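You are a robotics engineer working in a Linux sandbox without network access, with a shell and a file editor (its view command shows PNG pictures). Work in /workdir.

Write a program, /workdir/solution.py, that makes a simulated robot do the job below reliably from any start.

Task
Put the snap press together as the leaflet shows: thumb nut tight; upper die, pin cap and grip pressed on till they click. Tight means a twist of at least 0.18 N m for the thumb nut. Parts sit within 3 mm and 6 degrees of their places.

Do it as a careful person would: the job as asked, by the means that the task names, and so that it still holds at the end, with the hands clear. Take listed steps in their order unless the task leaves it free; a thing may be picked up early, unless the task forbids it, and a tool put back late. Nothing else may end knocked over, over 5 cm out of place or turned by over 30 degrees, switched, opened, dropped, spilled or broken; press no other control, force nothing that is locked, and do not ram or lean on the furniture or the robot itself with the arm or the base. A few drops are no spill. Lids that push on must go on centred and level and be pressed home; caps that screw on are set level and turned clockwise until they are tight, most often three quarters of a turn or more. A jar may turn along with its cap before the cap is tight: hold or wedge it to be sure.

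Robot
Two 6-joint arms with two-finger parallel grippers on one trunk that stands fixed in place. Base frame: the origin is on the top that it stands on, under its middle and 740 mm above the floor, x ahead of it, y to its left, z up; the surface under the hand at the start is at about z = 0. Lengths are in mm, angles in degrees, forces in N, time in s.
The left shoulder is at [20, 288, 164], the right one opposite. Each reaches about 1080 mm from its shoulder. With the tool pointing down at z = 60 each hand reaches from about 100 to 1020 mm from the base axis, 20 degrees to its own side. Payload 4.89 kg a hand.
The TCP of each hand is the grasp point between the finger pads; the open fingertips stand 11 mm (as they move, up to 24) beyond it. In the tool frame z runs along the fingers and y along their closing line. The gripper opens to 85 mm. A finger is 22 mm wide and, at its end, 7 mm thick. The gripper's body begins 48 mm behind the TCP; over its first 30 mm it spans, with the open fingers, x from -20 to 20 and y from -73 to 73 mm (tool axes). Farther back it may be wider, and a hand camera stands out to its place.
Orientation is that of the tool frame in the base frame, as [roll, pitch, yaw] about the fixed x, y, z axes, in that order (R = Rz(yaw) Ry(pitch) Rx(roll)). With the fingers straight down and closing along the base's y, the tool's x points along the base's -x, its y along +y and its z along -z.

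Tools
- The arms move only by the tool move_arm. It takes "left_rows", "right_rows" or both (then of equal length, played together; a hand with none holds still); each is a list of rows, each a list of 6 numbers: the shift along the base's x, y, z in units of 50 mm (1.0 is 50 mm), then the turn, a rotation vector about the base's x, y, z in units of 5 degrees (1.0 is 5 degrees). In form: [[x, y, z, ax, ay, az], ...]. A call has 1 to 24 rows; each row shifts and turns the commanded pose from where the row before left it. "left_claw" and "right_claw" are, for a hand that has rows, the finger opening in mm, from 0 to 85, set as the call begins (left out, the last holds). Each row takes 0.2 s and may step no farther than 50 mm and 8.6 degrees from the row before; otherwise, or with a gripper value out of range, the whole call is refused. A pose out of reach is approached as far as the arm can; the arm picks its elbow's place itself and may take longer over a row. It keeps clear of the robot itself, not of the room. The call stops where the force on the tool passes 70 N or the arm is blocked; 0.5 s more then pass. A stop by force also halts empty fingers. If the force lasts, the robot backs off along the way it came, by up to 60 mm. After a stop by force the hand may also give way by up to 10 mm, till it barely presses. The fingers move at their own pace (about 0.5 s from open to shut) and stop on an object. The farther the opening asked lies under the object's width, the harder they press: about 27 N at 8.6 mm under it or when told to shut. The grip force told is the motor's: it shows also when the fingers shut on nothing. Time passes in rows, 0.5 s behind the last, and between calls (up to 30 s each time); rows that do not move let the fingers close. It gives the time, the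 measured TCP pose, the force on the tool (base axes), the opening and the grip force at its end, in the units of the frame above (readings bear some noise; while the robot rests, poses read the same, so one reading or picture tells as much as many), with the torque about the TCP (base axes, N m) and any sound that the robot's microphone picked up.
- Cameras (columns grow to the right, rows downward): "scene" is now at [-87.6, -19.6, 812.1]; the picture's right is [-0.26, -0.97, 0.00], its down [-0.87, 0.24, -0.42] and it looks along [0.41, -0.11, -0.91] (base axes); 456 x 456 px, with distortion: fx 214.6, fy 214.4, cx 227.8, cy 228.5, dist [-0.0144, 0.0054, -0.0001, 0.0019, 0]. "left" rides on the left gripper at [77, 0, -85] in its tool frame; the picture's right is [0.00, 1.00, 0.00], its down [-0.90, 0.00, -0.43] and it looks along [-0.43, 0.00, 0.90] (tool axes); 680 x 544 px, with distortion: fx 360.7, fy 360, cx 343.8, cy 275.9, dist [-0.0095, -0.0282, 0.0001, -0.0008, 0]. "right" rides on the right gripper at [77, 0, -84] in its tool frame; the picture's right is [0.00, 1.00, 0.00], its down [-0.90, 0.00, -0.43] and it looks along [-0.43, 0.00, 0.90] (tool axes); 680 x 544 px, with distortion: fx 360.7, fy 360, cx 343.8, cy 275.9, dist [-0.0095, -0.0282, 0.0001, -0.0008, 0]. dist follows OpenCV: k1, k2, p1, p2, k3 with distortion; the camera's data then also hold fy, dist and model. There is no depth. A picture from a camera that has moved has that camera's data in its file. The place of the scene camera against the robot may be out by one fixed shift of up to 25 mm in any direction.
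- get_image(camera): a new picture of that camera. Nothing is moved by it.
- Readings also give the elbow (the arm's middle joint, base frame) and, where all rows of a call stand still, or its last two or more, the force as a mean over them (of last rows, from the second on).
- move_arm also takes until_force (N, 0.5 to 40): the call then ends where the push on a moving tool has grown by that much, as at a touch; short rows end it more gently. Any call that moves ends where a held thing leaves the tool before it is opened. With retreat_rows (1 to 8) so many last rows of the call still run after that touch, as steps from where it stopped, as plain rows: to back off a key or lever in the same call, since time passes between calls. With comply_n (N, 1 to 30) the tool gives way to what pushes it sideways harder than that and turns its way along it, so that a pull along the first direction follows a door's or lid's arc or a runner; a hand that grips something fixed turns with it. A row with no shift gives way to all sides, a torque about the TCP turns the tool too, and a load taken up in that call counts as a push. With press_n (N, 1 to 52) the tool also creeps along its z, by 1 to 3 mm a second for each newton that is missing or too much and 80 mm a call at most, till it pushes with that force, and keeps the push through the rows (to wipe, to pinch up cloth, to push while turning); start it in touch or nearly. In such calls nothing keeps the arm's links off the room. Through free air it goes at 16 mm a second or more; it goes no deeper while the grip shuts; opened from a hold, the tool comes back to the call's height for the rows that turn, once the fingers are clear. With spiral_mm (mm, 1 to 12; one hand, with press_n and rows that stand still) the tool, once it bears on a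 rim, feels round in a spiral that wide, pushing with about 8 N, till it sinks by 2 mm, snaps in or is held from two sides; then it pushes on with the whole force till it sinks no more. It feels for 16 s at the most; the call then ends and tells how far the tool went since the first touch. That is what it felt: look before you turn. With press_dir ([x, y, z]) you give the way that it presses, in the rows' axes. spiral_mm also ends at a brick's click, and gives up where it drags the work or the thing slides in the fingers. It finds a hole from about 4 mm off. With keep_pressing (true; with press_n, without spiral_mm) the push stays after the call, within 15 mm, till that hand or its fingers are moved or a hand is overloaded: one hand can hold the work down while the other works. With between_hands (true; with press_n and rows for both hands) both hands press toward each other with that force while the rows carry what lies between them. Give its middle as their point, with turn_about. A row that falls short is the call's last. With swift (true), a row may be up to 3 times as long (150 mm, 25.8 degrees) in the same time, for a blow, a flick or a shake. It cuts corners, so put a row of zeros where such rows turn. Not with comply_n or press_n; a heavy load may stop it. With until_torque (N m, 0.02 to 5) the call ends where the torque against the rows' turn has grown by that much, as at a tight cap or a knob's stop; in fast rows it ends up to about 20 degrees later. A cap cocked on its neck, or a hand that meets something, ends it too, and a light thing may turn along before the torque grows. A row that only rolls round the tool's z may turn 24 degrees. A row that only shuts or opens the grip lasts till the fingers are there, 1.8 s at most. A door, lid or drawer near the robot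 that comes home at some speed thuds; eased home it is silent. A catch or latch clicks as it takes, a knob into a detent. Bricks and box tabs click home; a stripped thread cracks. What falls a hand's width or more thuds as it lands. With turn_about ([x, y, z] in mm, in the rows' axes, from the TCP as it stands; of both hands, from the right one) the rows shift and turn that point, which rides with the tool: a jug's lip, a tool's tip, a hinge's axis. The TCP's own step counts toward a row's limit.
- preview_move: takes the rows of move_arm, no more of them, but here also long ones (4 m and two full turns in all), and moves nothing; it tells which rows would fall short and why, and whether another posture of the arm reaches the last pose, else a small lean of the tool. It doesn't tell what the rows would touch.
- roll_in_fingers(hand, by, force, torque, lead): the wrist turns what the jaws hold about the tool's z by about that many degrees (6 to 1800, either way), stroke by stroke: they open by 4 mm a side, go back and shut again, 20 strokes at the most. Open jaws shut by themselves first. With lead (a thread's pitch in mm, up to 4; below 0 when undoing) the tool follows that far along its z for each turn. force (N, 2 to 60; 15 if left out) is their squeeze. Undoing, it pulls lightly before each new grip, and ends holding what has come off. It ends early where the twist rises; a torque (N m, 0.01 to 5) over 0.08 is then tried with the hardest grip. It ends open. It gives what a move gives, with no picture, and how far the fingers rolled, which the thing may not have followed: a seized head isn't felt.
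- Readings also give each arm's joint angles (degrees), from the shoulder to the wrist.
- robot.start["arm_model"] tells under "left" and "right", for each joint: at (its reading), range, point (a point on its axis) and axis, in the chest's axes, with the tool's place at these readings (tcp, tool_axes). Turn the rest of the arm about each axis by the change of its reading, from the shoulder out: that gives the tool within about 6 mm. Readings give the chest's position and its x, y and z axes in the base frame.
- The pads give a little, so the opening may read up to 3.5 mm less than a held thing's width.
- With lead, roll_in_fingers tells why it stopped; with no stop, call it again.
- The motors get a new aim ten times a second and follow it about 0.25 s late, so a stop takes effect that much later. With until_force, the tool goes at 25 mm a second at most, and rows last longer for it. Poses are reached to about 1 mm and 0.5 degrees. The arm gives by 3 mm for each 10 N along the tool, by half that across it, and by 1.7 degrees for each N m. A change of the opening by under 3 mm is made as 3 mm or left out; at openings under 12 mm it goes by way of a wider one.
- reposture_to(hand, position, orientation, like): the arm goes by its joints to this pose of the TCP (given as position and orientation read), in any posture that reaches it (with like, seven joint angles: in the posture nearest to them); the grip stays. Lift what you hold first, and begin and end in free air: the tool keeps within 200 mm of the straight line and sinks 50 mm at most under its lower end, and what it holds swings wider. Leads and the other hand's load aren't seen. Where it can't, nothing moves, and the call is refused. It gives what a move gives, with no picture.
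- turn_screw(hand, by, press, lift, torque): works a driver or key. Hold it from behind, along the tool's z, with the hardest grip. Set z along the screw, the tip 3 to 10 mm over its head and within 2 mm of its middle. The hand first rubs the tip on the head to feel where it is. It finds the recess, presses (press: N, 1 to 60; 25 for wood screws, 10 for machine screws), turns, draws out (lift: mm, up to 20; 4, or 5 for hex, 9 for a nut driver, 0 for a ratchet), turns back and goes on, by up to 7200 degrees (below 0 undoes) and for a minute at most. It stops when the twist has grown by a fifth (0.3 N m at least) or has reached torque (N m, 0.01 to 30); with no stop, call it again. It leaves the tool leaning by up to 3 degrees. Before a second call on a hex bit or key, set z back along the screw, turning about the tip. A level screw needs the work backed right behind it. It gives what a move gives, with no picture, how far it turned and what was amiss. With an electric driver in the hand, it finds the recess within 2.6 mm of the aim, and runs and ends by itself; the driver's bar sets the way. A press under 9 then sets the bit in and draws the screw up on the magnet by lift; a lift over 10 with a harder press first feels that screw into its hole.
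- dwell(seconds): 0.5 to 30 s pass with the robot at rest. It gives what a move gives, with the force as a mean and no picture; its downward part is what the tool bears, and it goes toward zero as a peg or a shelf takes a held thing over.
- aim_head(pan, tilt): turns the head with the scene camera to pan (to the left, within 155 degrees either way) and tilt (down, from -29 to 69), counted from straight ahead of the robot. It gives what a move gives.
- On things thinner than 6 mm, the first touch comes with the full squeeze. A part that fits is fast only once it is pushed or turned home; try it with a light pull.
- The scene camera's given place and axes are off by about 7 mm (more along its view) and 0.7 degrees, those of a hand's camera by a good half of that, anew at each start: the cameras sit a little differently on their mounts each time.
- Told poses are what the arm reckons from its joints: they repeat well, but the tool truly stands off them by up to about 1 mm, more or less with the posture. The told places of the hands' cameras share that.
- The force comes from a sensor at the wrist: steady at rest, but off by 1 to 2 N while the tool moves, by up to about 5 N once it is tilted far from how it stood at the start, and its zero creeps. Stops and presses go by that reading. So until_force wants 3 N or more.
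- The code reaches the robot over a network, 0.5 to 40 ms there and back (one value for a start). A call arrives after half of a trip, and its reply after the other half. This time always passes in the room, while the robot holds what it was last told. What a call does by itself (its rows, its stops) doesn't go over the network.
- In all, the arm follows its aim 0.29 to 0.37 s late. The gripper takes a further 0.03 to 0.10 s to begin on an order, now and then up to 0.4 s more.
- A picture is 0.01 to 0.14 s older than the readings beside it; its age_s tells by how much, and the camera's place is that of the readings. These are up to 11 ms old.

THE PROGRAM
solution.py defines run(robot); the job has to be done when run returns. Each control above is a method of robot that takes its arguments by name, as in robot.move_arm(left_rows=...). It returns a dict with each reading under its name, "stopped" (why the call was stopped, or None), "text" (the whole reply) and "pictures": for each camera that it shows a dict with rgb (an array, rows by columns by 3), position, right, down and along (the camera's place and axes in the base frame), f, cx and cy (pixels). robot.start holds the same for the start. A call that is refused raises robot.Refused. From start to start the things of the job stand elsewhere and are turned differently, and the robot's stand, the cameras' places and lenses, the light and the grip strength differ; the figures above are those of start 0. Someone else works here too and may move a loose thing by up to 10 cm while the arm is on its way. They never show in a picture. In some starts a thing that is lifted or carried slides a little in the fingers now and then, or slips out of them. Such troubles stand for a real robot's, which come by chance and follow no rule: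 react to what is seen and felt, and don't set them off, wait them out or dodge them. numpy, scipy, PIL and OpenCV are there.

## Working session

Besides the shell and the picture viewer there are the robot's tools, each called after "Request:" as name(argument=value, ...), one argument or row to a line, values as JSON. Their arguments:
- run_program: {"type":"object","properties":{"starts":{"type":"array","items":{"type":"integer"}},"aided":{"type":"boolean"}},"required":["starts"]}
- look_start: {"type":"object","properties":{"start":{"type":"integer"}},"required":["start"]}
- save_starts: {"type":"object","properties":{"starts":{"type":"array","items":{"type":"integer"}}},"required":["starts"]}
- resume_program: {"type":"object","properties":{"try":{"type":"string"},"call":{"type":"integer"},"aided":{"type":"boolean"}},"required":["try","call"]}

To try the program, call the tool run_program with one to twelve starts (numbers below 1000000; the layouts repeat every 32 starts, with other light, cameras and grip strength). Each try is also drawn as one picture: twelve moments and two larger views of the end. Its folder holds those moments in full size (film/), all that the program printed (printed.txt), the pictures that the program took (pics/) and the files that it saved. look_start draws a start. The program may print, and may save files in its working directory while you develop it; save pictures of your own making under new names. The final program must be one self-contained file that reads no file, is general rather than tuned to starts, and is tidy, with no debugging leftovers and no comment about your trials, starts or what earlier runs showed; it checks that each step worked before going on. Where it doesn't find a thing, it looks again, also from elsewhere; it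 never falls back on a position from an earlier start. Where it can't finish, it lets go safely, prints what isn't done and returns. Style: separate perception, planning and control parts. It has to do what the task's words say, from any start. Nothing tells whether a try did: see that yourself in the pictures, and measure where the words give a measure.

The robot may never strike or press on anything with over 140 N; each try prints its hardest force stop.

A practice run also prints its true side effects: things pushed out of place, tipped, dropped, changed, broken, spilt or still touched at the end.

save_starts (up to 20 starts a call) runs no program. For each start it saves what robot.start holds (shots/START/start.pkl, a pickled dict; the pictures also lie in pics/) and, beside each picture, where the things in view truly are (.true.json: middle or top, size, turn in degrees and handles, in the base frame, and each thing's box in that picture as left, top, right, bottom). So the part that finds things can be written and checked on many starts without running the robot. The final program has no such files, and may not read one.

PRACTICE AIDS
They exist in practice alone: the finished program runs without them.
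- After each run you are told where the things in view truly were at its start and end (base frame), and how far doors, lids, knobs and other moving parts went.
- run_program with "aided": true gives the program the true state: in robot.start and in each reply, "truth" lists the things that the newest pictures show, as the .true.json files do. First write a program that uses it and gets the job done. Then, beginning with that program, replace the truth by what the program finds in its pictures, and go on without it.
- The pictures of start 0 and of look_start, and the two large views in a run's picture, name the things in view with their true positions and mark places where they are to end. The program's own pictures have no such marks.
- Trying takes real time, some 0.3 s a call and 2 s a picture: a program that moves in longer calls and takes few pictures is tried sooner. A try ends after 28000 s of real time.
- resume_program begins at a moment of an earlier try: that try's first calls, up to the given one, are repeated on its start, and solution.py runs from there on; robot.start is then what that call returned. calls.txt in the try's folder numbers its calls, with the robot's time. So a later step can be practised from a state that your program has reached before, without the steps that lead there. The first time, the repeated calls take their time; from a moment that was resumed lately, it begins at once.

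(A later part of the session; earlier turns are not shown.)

```bash
cd /workdir; wc -l src/*; cat src/a_geometry.py src/b_models.py
```

```text
   375 src/a_geometry.py
   268 src/b_models.py
   545 src/c_perception.py
   453 src/d_planning.py
   159 src/e_control.py
   322 src/f_workshop.py
   396 src/g_job.py
  2518 total
"""Puts the snap press together as its leaflet shows.

Lengths are in mm, angles in degrees, forces in N.  A pose is a 4 x 4 matrix.
The file has five parts: geometry and models, perception, planning, control,
and the job itself.
"""
import collections
import copy
import functools
import itertools
import math
from dataclasses import dataclass, field, replace

import cv2
import numpy as np
from scipy.spatial.transform import Rotation


class Trouble(Exception):
    """A step went wrong in a way that another attempt may put right."""


# =============================================================================
# Geometry and models
# =============================================================================

SAME = np.eye(4)
UP = np.array([0.0, 0.0, 1.0])


def shift(x, y, z):
    pose = np.eye(4)
    pose[:3, 3] = x, y, z
    return pose


def turn(x, y, z):
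    """The pose that turns by this rotation vector."""
    pose = np.eye(4)
    pose[:3, :3] = cv2.Rodrigues(np.radians(np.array([x, y, z], float)))[0]
    return pose


def inverse(pose):
    back = np.eye(4)
    back[:3, :3] = pose[:3, :3].T
    back[:3, 3] = -pose[:3, 3] @ pose[:3, :3]
    return back


def carry(pose, points):
    return np.asarray(points, float) @ pose[:3, :3].T + pose[:3, 3]


def placed(pose, balls):
    return np.hstack([carry(pose, balls[:, :3]), balls[:, 3:]])


def cross(a, b):
    return np.array([a[1] * b[2] - a[2] * b[1], a[2] * b[0] - a[0] * b[2], a[0] * b[1] - a[1] * b[0]])


def unit(vector):
    vector = np.asarray(vector, float)
    return vector / (np.linalg.norm(vector, axis=-1, keepdims=True) + 1e-12)


def rotation_vector(pose):
    return Rotation.from_matrix(pose[:3, :3]).as_rotvec(degrees=True)


def angle_between(a, b):
    return math.degrees(math.acos(np.clip(unit(a) @ unit(b), -1, 1)))


def pointing(axis):
    """The least turn that takes z to this direction."""
    hinge = cross(UP, unit(axis))
    hinge = unit(hinge) if np.linalg.norm(hinge) > 1e-9 else np.array([1.0, 0, 0])
    return turn(*hinge * angle_between(UP, axis))


def leaning(heading, tilt, roll=0):
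    """A tool orientation: z points down, tilted towards the heading.

    With no roll the camera is on the upper side of the hand.
    """
    return turn(0, 0, heading) @ turn(0, -tilt, 0) @ turn(180, 0, 0) @ turn(0, 0, roll)


def between(a, b, share):
    """The pose at this share of the straight way from a to b."""
    pose = turn(*share * rotation_vector(b @ inverse(a))) @ a
    pose[:3, 3] = a[:3, 3] + share * (b[:3, 3] - a[:3, 3])
    return pose


def spread(low, high, step):
    """Evenly spaced values from low to high, no more than a step apart."""
    return np.linspace(low, high, max(1, math.ceil(abs(high - low) / step - 1e-9)) + 1)


class Solids:
    """A set of boxes and cylinders that answers distance and sight queries.

    A row holds a frame (9 + 3 numbers), half sizes (3), whether it is round,
    and a margin that is added to distances from it.
    """

    def __init__(self, rows=()):
        self.rows = np.array(rows, float).reshape(-1, 17)
        self.axes = self.rows[:, :9].reshape(-1, 3, 3)
        self.centres = self.rows[:, 9:12]
        self.halves = self.rows[:, 12:15]
        self.round = self.rows[:, 15] > 0
        self.margins = self.rows[:, 16]

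    @classmethod
    def one(cls, frame, halves, is_round):
        return cls([[*frame[:3, :3].ravel(), *frame[:3, 3], *halves, is_round, 0]])

    @classmethod
    def union(cls, sets):
        return cls(np.vstack([np.zeros((0, 17))] + [s.rows for s in sets]))

    def __add__(self, other):
        return Solids.union([self, other])

    def moved(self, pose, margin=0.0):
        rows = self.rows.copy()
        rows[:, :9] = (pose[:3, :3] @ self.axes).reshape(-1, 9)
        rows[:, 9:12] = carry(pose, self.centres)
        rows[:, 16] += margin
        return Solids(rows)

    def grown(self, by):
        rows = self.rows.copy()
        rows[:, 12:15] += by
        return Solids(rows)

    def near(self, point, reach):
        return Solids(self.rows[self.distances(np.array([point]))[:, 0] < reach])

    def without(self, balls, reach):
        """The solids that don't come within reach of these balls."""
        return Solids(self.rows[self.distances(balls[:, :3]).min(1) > reach])

    def above(self, height):
        return Solids(self.rows[self.centres[:, 2] + (np.abs(self.axes[:, 2]) * self.halves).sum(1) > height])

    def in_line(self, point, eye, reach):
        """The solids that may stand between the eye and what lies within reach of a point."""
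        way = point - eye
        shares = np.clip((self.centres - eye) @ way / (way @ way), 0, 1)
        aside = np.linalg.norm(self.centres - eye - shares[:, None] * way, axis=1)
        return Solids(self.rows[aside < reach + np.linalg.norm(self.halves, axis=1)])

    def local(self, points):
        """The x, y and z of every point in every solid's frame."""
        axes = self.axes.transpose(2, 0, 1)
        return axes @ points.T - (axes * self.centres).sum(2, keepdims=True)

    def distances(self, points):
        """Signed distance of every point from every solid."""
        x, y, z = np.abs(self.local(points))
        x[self.round], y[self.round] = np.sqrt(x[self.round] ** 2 + y[self.round] ** 2), -1e6
        x, y, z = (values - half[:, None] for values, half in zip((x, y, z), self.halves.T))
        outside = np.sqrt(np.maximum(x, 0) ** 2 + np.maximum(y, 0) ** 2 + np.maximum(z, 0) ** 2)
        return outside + np.minimum(np.maximum(np.maximum(x, y), z), 0) + self.margins[:, None]

    def clearance(self, balls, cap=60.0):
        """Least gap to these balls (x, y, z, radius), told up to a cap."""
        middle = balls[:, :3].mean(0)
        reach = (np.linalg.norm(balls[:, :3] - middle, axis=1) + balls[:, 3]).max()
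        close = self.near(middle, reach + cap)
        return (close.distances(balls[:, :3]) - balls[:, 3]).min(initial=cap)

    def hide(self, points, eye):
        """Which points lie behind a solid as seen from the eye."""
        start = self.local(points)
        ray = self.local(np.array([eye])) - start
        ray[np.abs(ray) < 1e-9] = 1e-9
        halves = self.halves.T[..., None] - 0.15
        first, second = (-halves - start) / ray, (halves - start) / ray
        enter, leave = np.minimum(first, second), np.maximum(first, second)
        flat, slope = start[:2, self.round], ray[:2, self.round]
        a, b = (slope ** 2).sum(0), (slope * flat).sum(0)
        root = np.sqrt(np.maximum(b * b - a * ((flat ** 2).sum(0) - halves[0, self.round] ** 2), 0))
        enter[0, self.round], leave[0, self.round] = (-b - root) / a, (-b + root) / a
        enter, leave = enter.max(0), leave.min(0)
        return ((leave > np.maximum(enter, 0)) & (enter < 1)).any(0)


class Shape:
    """A piece of a model: its solid, its edges and balls that cover its skin."""

    solid = Solids()
    edges = np.zeros((0, 6))
    balls = np.zeros((0, 4))

    def contour(self, eye):
        """Points and tangents of the edges that depend on the viewpoint."""
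        return np.zeros((0, 6))


def line_edges(a, b, step):
    a, b = np.asarray(a, float), np.asarray(b, float)
    count = max(2, round(np.linalg.norm(b - a) / step))
    shares = (np.arange(count)[:, None] + 0.5) / count
    return np.hstack([a + (b - a) * shares, np.tile(unit(b - a), (count, 1))])


def circle_edges(centre, axis, radius, step):
    across, along = pointing(axis)[:3, :2].T
    angles = np.linspace(0, 2 * np.pi, max(10, round(2 * np.pi * radius / step)), endpoint=False)[:, None]
    return np.hstack([np.asarray(centre) + radius * (across * np.cos(angles) + along * np.sin(angles)),
                      along * np.cos(angles) - across * np.sin(angles)])


class Line(Shape):
    def __init__(self, a, b, step=3):
        self.edges = line_edges(a, b, step)


class Ring(Shape):
    def __init__(self, centre, radius, axis=UP, step=2.5):
        self.edges = circle_edges(centre, axis, radius, step)


class Box(Shape):
    """A box; step is the spacing of its edge samples (None: no edges to be seen).

    joined names the faces, such as '-z', along which it merges with a neighbour.
    """

    def __init__(self, xs, ys, zs, step=None, joined=(), frame=SAME, grid=8):
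        self.spans = np.sort(np.array([xs, ys, zs], float))
        self.frame, self.grid = frame, grid
        self.solid = Solids.one(frame @ shift(*self.spans.mean(1)), np.ptp(self.spans, axis=1) / 2, False)
        lines = []
        for along, sides in itertools.product(range(3), itertools.product((0, 1), repeat=2)):
            across = [axis for axis in range(3) if axis != along]
            if step and not any("-+"[side] + "xyz"[axis] in joined for axis, side in zip(across, sides)):
                ends = np.empty((2, 3))
                ends[:, along] = self.spans[along]
                ends[:, across] = self.spans[across, sides]
                lines.append(line_edges(*carry(frame, ends), step))
        self.edges = np.vstack([Shape.edges] + lines)

    def balls(self):
        points = np.array(list(itertools.product(*(spread(*span, self.grid) for span in self.spans))))
        on_skin = (np.isclose(points, self.spans[:, 0]) | np.isclose(points, self.spans[:, 1])).any(1)
        return np.pad(carry(self.frame, points[on_skin]), ((0, 0), (0, 1)))

    @property
    def corners(self):
        return carry(self.frame, list(itertools.product(*self.spans)))


class Rod(Shape):
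    """A cylinder, or a cone if two radii are given; rims tells which ends show an edge."""

    def __init__(self, a, b, radius, step=None, rims="ab"):
        self.a, self.b = np.asarray(a, float), np.asarray(b, float)
        self.radii = np.broadcast_to(np.asarray(radius, float), 2)
        self.step, self.axis, self.length = step, unit(self.b - self.a), np.linalg.norm(self.b - self.a)
        self.solid = Solids.one(shift(*(self.a + self.b) / 2) @ pointing(self.axis),
                                (self.radii.min(), self.radii.min(), self.length / 2), True)
        if step:
            self.edges = np.vstack([Shape.edges] + [
                circle_edges(end, self.axis, r, step)
                for key, end, r in zip("ab", (self.a, self.b), self.radii) if key in rims])

    def hoops(self, shares, step):
        return np.vstack([circle_edges(self.a + share * (self.b - self.a), self.axis,
                                       np.interp(share, (0, 1), self.radii), step)[:, :3] for share in shares])

    def balls(self):
        return np.pad(self.hoops(spread(0, 1, 12 / self.length), 8), ((0, 0), (0, 1)))

    def corners(self):
        return self.hoops((0, 1), 4)

    def contour(self, eye):
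        height = (eye - self.a) @ self.axis
        outward = eye - self.a - height * self.axis
        radius = self.radii[0] + (self.radii[1] - self.radii[0]) * height / self.length
        cosine = radius / (np.linalg.norm(outward) + 1e-9)
        if not self.step or abs(cosine) >= 1:
            return super().contour(eye)
        outward = unit(outward)
        sideways = cross(self.axis, outward) * math.sqrt(1 - cosine ** 2)
        return np.vstack([line_edges(self.a + side * self.radii[0], self.b + side * self.radii[1], self.step)
                          for side in (outward * cosine + sideways, outward * cosine - sideways)])


def rod_balls(a, b, radius):
    shares = spread(0, 1, radius / np.linalg.norm(b - a))[:, None]
    return np.hstack([a + (b - a) * shares, np.full_like(shares, radius)])


class Link(Rod):
    """A rod with round ends, as the links of the robot have."""

    def balls(self):
        return rod_balls(self.a, self.b, self.radii[0])


class Model:
    """The shape of one rigid thing in its own frame.

    The shapes are of the colour named, the trim is of any other, and mirrors
    may or may not show it.  twins are the turns about its centre after which
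    its silhouette is much the same.
    """

    def __init__(self, *shapes, colour="grey", trim=(), mirrors=(), twins=()):
        self.coloured, self.shapes, self.colour = (*mirrors, *shapes), (*mirrors, *shapes, *trim), colour
        self.mirrors = [shape.corners for shape in mirrors]
        self.twins = [SAME] + [turn(*vector) for vector in twins]
        self.solids = Solids.union([shape.solid for shape in self.shapes])
        self.edges = np.vstack([shape.edges for shape in self.shapes])

    def balls(self):
        return np.vstack([shape.balls for shape in self.shapes])

    def hulls(self):
        return [shape.corners for shape in self.coloured if len(shape.solid.rows)]

    def all_hulls(self):
        return [shape.corners for shape in self.shapes if len(shape.solid.rows)]

    def centre(self):
        corners = np.vstack(self.hulls[len(self.mirrors):] or [self.edges[:, :3]])
        return (corners.min(0) + corners.max(0)) / 2

    def girth(self):
        """The middle one of its three extents."""
        return np.median(np.ptp(np.vstack(self.hulls), axis=0))

    def length_axis(self):
        return np.eye(3)[np.ptp(np.vstack(self.hulls), axis=0).argmax()]

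    def is_round(self):
        return not any(isinstance(shape, Box) for shape in self.shapes)

    def radius(self):
        return np.linalg.norm(np.vstack([self.edges[:, :3], *self.hulls]) - self.centre, axis=1).max()

    def outline(self, eye):
        """Points and tangents of the edges that the thing itself does not hide."""
        edges = np.vstack([self.edges] + [shape.contour(eye) for shape in self.shapes])
        return edges[~self.solids.hide(edges[:, :3], eye)]


def upright(x, y, zs, radius, step=None, rims="ab"):
    return Rod((x, y, zs[0]), (x, y, zs[1]), radius, step, rims)


def section(zs, radius, rims="ab", step=2.0):
    """A stretch of a turned part, whose axis is z."""
    return upright(0, 0, zs, radius, step, rims)


# --- The press.  Its frame lies under the middle of its board: the threaded stud
# --- stands at -x, and the head reaches out to -y.

DIE_Y, POST_Y, STUD_X, DOWEL_X = -35.0, 5.0, -70.0, 60.0
PLATE_TOP, ANVIL_TOP, HEAD_TOP = 29.3, 43.0, 130.0
PIVOT = (0.0, 30.0, 180.6)
FORK_HALF = 15.4
BOARD_TOP = 8.0

PRESS = Model(
    Box((-35, 35), (-64, 86), (17.5, PLATE_TOP)),
    upright(0, DIE_Y, (100, HEAD_TOP), 18.95, 3), Ring((0, DIE_Y, HEAD_TOP), 11.8),
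    Box((-13.6, 13.6), (-21, 13), (100, HEAD_TOP), 4, joined=("-y", "+y")),
    Box((-15, 15), (13, 50), (100, HEAD_TOP)),
    Box((-15, 15), (30, 68), (PLATE_TOP, HEAD_TOP)),
    Box((-15, 15), (68, 80), (PLATE_TOP, 95)),
    Box((-7.8, 7.8), (16, 42), (HEAD_TOP, 170)),
    *(Box((side * 7.8, side * FORK_HALF), (13.2, 46.8), (HEAD_TOP, 195.8), 3, joined=("-z",)) for side in (-1, 1)),
    *(Ring((side * FORK_HALF, *PIVOT[1:]), 4.55, (1, 0, 0)) for side in (-1, 1)),
    colour="green", twins=[(0, 0, 180)],
    trim=(upright(0, DIE_Y, (PLATE_TOP, ANVIL_TOP), 14.2, 3), Ring((0, DIE_Y, ANVIL_TOP), 5.4),
          *(upright(x, POST_Y, (17.5, PLATE_TOP), 11.3, 3) for x in (STUD_X, DOWEL_X)),
          upright(STUD_X, POST_Y, (PLATE_TOP, 48), 3), upright(DOWEL_X, POST_Y, (PLATE_TOP, 45), 3)))

PRESS_BOARD = Model(Box((-95, 95), (-110, 110), (0, 17.5)), colour="brown")

SMALL_BOARD = Model(
    Box((-95, 95), (-85, 85), (0, 7.8), 8),
    Box((40, 80), (-75, 75), (7.8, 29.7), 8),
    *(upright(0, y, (7.8, 17.5), 6.7, 4) for y in (-45, 45)),
    colour="brown", twins=[(0, 0, 90), (0, 0, 180), (0, 0, 270)])

LEVER_BOARD = Model(
    Box((-109.7, 109.7), (-109.7, 109.7), (0, 7.8), 8),
    Box((-95, -65), (55, 85), (7.8, 29.7), 6),
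    upright(-80, -70, (7.8, 29.5), 4.3, 4),
    *(Box((-25, 25), (y - 3.9, y + 3.9), (7.8, 17.7), 6) for y in (-45, 45)),
    *(Box((50, 100), (y - 4.8, y + 4.8), (7.8, 17.7), 6) for y in (-5, 85)),
    *(Box((x - 3, x + 3), (y - 4.8, y + 4.8), (17.7, 24)) for x in (64.5, 85.5) for y in (-5, 85)),
    colour="brown", twins=[(0, 0, 90), (0, 0, 180), (0, 0, 270)])

LEAFLET = Model(
    Box((0, 4), (-210, 210), (0, 297), 12, frame=shift(-96.5, 0, 0) @ turn(0, 27, 0)), colour="paper",
    trim=(Box((38, 96.5), (-210, 210), (0, 265)), Box((-25, 38), (-210, 210), (0, 135))))

# --- The parts.  Each goes to its seat along its own -z.  A turned part has its
# --- origin in the middle of the end that goes first.

HALF_TURNS = (0, 0, 180), (0, 180, 0), (180, 0, 0)
TANG = shift(0, -105, 0) @ turn(65, 0, 0)

MODELS = {
    "edge guide": Model(
        Box((-87, 76.8), (-14.85, 14.85), (0, 4.85), 4),
        *(Ring((x, 0, z), 3.8, step=1.2) for x in (STUD_X, DOWEL_X) for z in (0, 4.85)), twins=HALF_TURNS,
        mirrors=(Box((-39.7, 39.7), (-14.85, -11.3), (4.85, 20.75), 4, joined=("-z",)),)),
    "thumb nut": Model(section((0, 4), 7.85, "a"), section((4, 15), 14.1), Ring((0, 0, 15), 3.1),
                       Ring((0, 0, 0), 3.1), twins=[(180, 0, 0)]),
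    "lower die": Model(section((0, 11), 3.8, ""), section((11, 22), 9.5, "a"), section((22, 22.9), (9.5, 8.7), "b"),
                       colour="brass"),
    "guide bushing": Model(section((0, 2), (8.35, 10), "a"), section((2, 28), 10, "b"), section((28, 37), 15.35),
                           Ring((0, 0, 37), 12.6), Ring((0, 0, 0), 7.4), colour="brass"),
    "return spring": Model(section((0.8, 25.4), 10.2), colour="wire"),
    "ram": Model(section((0, 6), 3, ""), section((6, 79.8), 6.9, "a", 3), section((79.8, 88.4), 12.35),
                 upright(0, 0, (88.4, 90), 8)),
    "upper die": Model(section((0, 14), 6.95), section((14, 16), (6.95, 5.4), "b"), Ring((0, 0, 0), 4.2),
                       colour="brass", twins=[(180, 0, 0)]),
    "press lever": Model(
        Box((-6.9, 6.9), (-105, 15), (-9.8, 9.8), 4),
        *(Ring((side * 6.9, 0, 0), 4.55, (1, 0, 0)) for side in (-1, 1)),
        colour="green", twins=HALF_TURNS,
        trim=(Rod(*carry(TANG, [(0, 0, 0), (0, 0, 9)]), 6.9, 3, "b"),
              Rod(*carry(TANG, [(0, 0, 9), (0, 0, 57)]), 5, 3, ""))),
    "pivot pin": Model(section((0, 2.5), (1.5, 2.6), ""), section((2.5, 8.2), 2.6, ""), section((8.2, 40), 3.9, "a"),
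                       section((40, 51), 9.45, "a"), section((51, 51.9), (9.45, 8.6), "b")),
    "pin cap": Model(section((0, 12.5), 10), section((12.5, 14), (10, 8.5), "b"), Ring((0, 0, 0), 4.2),
                     colour="red", twins=[(180, 0, 0)]),
    "lever grip": Model(section((0, 4), (11.4, 10.35), "a"), section((4, 35), (10.35, 11.35), "", 3),
                        section((35, 66), (11.35, 12.35), "", 3), section((66, 72), (12.35, 9), "b"),
                        Ring((0, 0, 0), 6.2), twins=[(180, 0, 0)]),
}


@dataclass(frozen=True, eq=False)
class Handle:
    """Where the fingers can hold a part.

    That is on a stretch (span) of the frame's z axis, closing along its y on
    that width.  slant is the best angle between the fingers and the frame's -z,
    and flaw tells how much worse the handle serves than the part's best one.
    The pads have to reach beyond the axis by depth.
    """
    span: tuple
    width: float
    slant: float
    frame: np.ndarray = field(default_factory=lambda: SAME)
    flaw: float = 0.0
    depth: float = 0.0


class Part:
    """A part of the kit: seat is its pose on its host, and lead how far before that it is still clear of it."""

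    def __init__(self, host, seat, lead, *handles):
        self.host, self.seat, self.lead, self.handles = host, seat, lead, handles


def guide_handles(end, length):
    """Towards one end of the edge guide: by the plate's edges, by the fence, and cornerwise for when it leans."""
    axis = turn(0, end, 0)
    return (Handle((42, length), 29.7, 70, shift(0, 0, 3) @ axis),
            Handle((-5, 38), 4, 70, shift(0, -13.1, 17) @ axis, 0.2),
            *(Handle((42, length), 28.1, 70, shift(0, 0, 2.4) @ axis @ turn(0, 0, lean), 0.5, 5.5)
              for lean in (-LEAN, LEAN)))


LEAN = 30

PARTS = {
    "edge guide": Part("press", shift(0, POST_Y, 30), 24, *guide_handles(-90, 82), *guide_handles(90, 74)),
    "thumb nut": Part("press", shift(STUD_X, POST_Y, 35), 13, Handle((4, 15), 28, 20)),
    "lower die": Part("press", shift(0, DIE_Y, ANVIL_TOP - 11), 16, Handle((11, 22), 19, 50)),
    "guide bushing": Part("press", shift(0, DIE_Y, HEAD_TOP - 28), 33,
                          Handle((28, 37), 30.5, 0), Handle((3, 26), 20, 90, flaw=0.3)),
    "return spring": Part("guide bushing", shift(0, 0, 32), 10, Handle((10, 25.4), 20.5, 0)),
    "ram": Part("guide bushing", shift(0, 0, -22), 85, Handle((80, 88), 25, 0), Handle((35, 75), 13.8, 90, flaw=0.3)),
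    "upper die": Part("ram", shift(0, 0, 6) @ turn(180, 0, 0), 8.5, Handle((0, 14), 14, 130)),
    "press lever": Part("press", shift(*PIVOT), 31, Handle((35, 100), 13.8, 90, turn(90, 0, 0) @ turn(0, 0, 90)),
                        Handle((35, 103), 19.6, 90, turn(90, 0, 0), 0.3)),
    "pivot pin": Part("press", shift(*PIVOT) @ turn(0, -90, 0) @ shift(0, 0, FORK_HALF - 40), 45,
                      Handle((40, 51.5), 19, 40)),
    "pin cap": Part("pivot pin", shift(0, 0, 8.2) @ turn(180, 0, 0), 13, Handle((2, 12.5), 20, 40)),
    "lever grip": Part("press lever", TANG @ shift(0, 0, 9), 54, Handle((25, 64), 23, 60)),
}

# For each push fit, the thing and the point on it that the other hand holds against the push.
BACKS = {
    "upper die": ("ram", (0, 0, 90)),
    "pin cap": ("pivot pin", (0, 0, 52)),
    "lever grip": ("press", (0, 47, 186)),
}

THREAD_LENGTH = 5.5
KNURL = PARTS["thumb nut"].handles[0]

# Where the boards keep the parts that they have a place for.
HOMES = {
    "lower die": ("small board", shift(60, -45, 19)),
    "ram": ("small board", shift(60, 45, 8)),
    "upper die": ("small board", shift(-60, -45, 24) @ turn(180, 0, 0)),
    "pivot pin": ("lever board", shift(-80, 70, 8.5)),
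    "press lever": ("lever board", shift(75, 85, 28)),
}

# --- The robot.  The left arm is the mirror image of the right one.

SIDES = {"left": 1, "right": -1}
MIRROR = np.diag([1.0, -1, 1, 1])
SHOULDER = np.array([60.0, -420, 164])
UPPER_ARM, FOREARM, WRIST_OFFSET, WRIST_LINK, TOOL_LENGTH = 425.0, 392.0, 134.0, 100.0, 242.0
JOINT_RANGE = np.array([[-160, 160], [-48, 108], [6, 160], [-62, 268], [14, 141], [-170, 170]], float)
CAMERA_PLACE = np.array([77.0, 0, -85])
FULL_OPENING = 85.0

ROOM = Model(
    Box((-400, 1000), (-1000, 1000), (-100, 0)),
    Box((735, 1000), (-1000, 1000), (0, 1000)),
    Box((200, 1000), (-1000, 1000), (730, 1000)),
    upright(0, 0, (0, 150), 62), Rod((0, 0, 100), (-60, 0, 900), 35),
    *(upright(SHOULDER[0], side * SHOULDER[1], (0, 235), 75) for side in (-1, 1)))

# What stands at the two ends of the bench, in whose middle the press is.
BENCH_ENDS = Model(Box((-500, 700), (-1200, -650), (0, 1000)), Box((-130, 700), (655, 1200), (0, 1000)))


def fingertip(opening):
    """How far the fingertips stand beyond the TCP: they swing forward as they shut."""
    return math.sqrt(57.5 ** 2 - (opening / 2 - 5.7) ** 2) - 33.5


@functools.lru_cache(maxsize=None)
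def hand_model(opening, with_camera=True):
    """The gripper in the tool frame, at an opening in whole mm."""
    tip, half = fingertip(opening), opening / 2
    swing = math.radians(46 * (1 - opening / FULL_OPENING) - 7)
    shapes = [Link((0, 0, -150), (0, 0, -128), 39), Rod((0, 0, -115), (0, 0, -102), 39),
              Box((-20, 20), (-38, 38), (-103, -62), grid=20),
              Box((-58, -32), (-20, 20), (-120, -82), grid=13)]
    if with_camera:
        shapes += [Box((-14, 14), (-16, 16), (-28, 0), frame=shift(74, 0, -87) @ turn(0, -25.5, 0), grid=14),
                   Link((38, 0, -122), (66, 0, -108), 10)]
    for side in (-1, 1):
        knuckle = (side * (30.6 + 31.7 * math.cos(swing)), -83.5 + 31.7 * math.sin(swing))
        heel = (side * (half + 25.5), tip - 51)
        shapes += [Box((-11, 11), (side * half, side * (half + 7.5)), (tip - 37.5, tip), grid=7.5),
                   Box((-9, 9), (side * (half + 7.5), side * (half + 13.5)), (tip - 40, tip - 4), grid=9)]
        for x in (-1, 1):
            shapes += [Link((x * 7, *knuckle), (x * 7, *heel), 8),
                       Link((x * 12.5, side * 13.2, -77.5), (x * 8, side * (half + 7.6), tip - 44.5), 7.5)]
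    return Model(*shapes)


def pad_model(opening):
    """The sharp edges of the finger pads that the hand's own camera sees."""
    tip, lines = fingertip(opening) - 0.8, []
    for side in (-1, 1):
        face, seam, back = (side * (opening / 2 + depth) for depth in (0, 1.25, 6.5))
        lines += [Line((11, seam, tip - 36), (11, seam, tip - 5), 2),
                  Line((11, back, tip - 36), (11, back, tip - 5), 2),
                  Line((11, seam, tip - 37.5), (11, back, tip - 37.5), 1),
                  Line((-11, face, tip - 36), (-11, face, tip - 5), 2),
                  Line((-7, face, tip), (7, face, tip), 2),
                  Line((10, seam, tip - 1.2), (10, back, tip - 1.2), 1)]
    return Model(*lines)


def arm_chain(side, joints):
    """The tool pose at these joint angles, and the links as (end, end, radius)."""
    pan, lift, elbow, pitch, yaw, roll = np.radians(joints)
    ahead = np.array([math.cos(pan), math.sin(pan), 0])
    across = np.array([-ahead[1], ahead[0], 0])

    def along(angle):
        return ahead * math.sin(angle) + UP * math.cos(angle)

    bend = SHOULDER + UPPER_ARM * along(lift)
    wrist = bend + FOREARM * along(lift + elbow)
    link = along(lift + elbow - pitch + math.pi / 2)
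    centre = wrist + WRIST_OFFSET * across + WRIST_LINK * link
    z = along(lift + elbow - pitch + math.pi) * math.sin(yaw) + across * math.cos(yaw)
    x = -link * math.cos(roll) - cross(z, link) * math.sin(roll)
    pose = np.eye(4)
    pose[:3] = np.column_stack([x, cross(z, x), z, centre + TOOL_LENGTH * z])
    links = [(SHOULDER + 138 * across, bend + 138 * across, 62), (bend + 138 * across, bend, 62),
             (bend + 7 * across, wrist + 7 * across, 48), (wrist - 10 * across, wrist + 134 * across, 50),
             (centre - 120 * link, centre + 10 * link, 50), (centre - 20 * z, centre + 80 * z, 48)]
    if side == "left":
        flip = MIRROR[:3, :3]
        return MIRROR @ pose @ MIRROR, [(flip @ a, flip @ b, radius) for a, b, radius in links]
    return pose, links


def arm_joints(side, pose, slack=0.0):
    """The elbow-up joint angles that reach a tool pose, or None."""
    if side == "left":
        pose = MIRROR @ pose @ MIRROR
    x, z = pose[:3, 0], pose[:3, 2]
    centre = pose[:3, 3] - TOOL_LENGTH * z - SHOULDER
    reach = math.hypot(centre[0], centre[1])
    if reach < WRIST_OFFSET + 30 - slack:
        return None
    pan = math.atan2(centre[1], centre[0]) - math.asin(WRIST_OFFSET / reach)
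    ahead = np.array([math.cos(pan), math.sin(pan), 0])
    across = np.array([-ahead[1], ahead[0], 0])
    slope = math.atan2(z @ ahead, z[2]) % (2 * math.pi) - math.pi / 2
    link = ahead * math.sin(slope) + UP * math.cos(slope)
    wrist = centre - WRIST_OFFSET * across - WRIST_LINK * link
    cosine = (wrist @ wrist - UPPER_ARM ** 2 - FOREARM ** 2) / (2 * UPPER_ARM * FOREARM)
    if abs(cosine) > 1:
        return None
    elbow = math.acos(cosine)
    lift = math.atan2(wrist @ ahead, wrist[2]) - math.atan2(FOREARM * math.sin(elbow), UPPER_ARM + FOREARM * cosine)
    joints = np.degrees([pan, lift, elbow, lift + elbow + math.pi / 2 - slope,
                         math.acos(np.clip(z @ across, -1, 1)), math.atan2(-x @ cross(z, link), -x @ link)])
    within = np.all(joints >= JOINT_RANGE[:, 0] - slack) and np.all(joints <= JOINT_RANGE[:, 1] + slack)
    return joints if within else None
```

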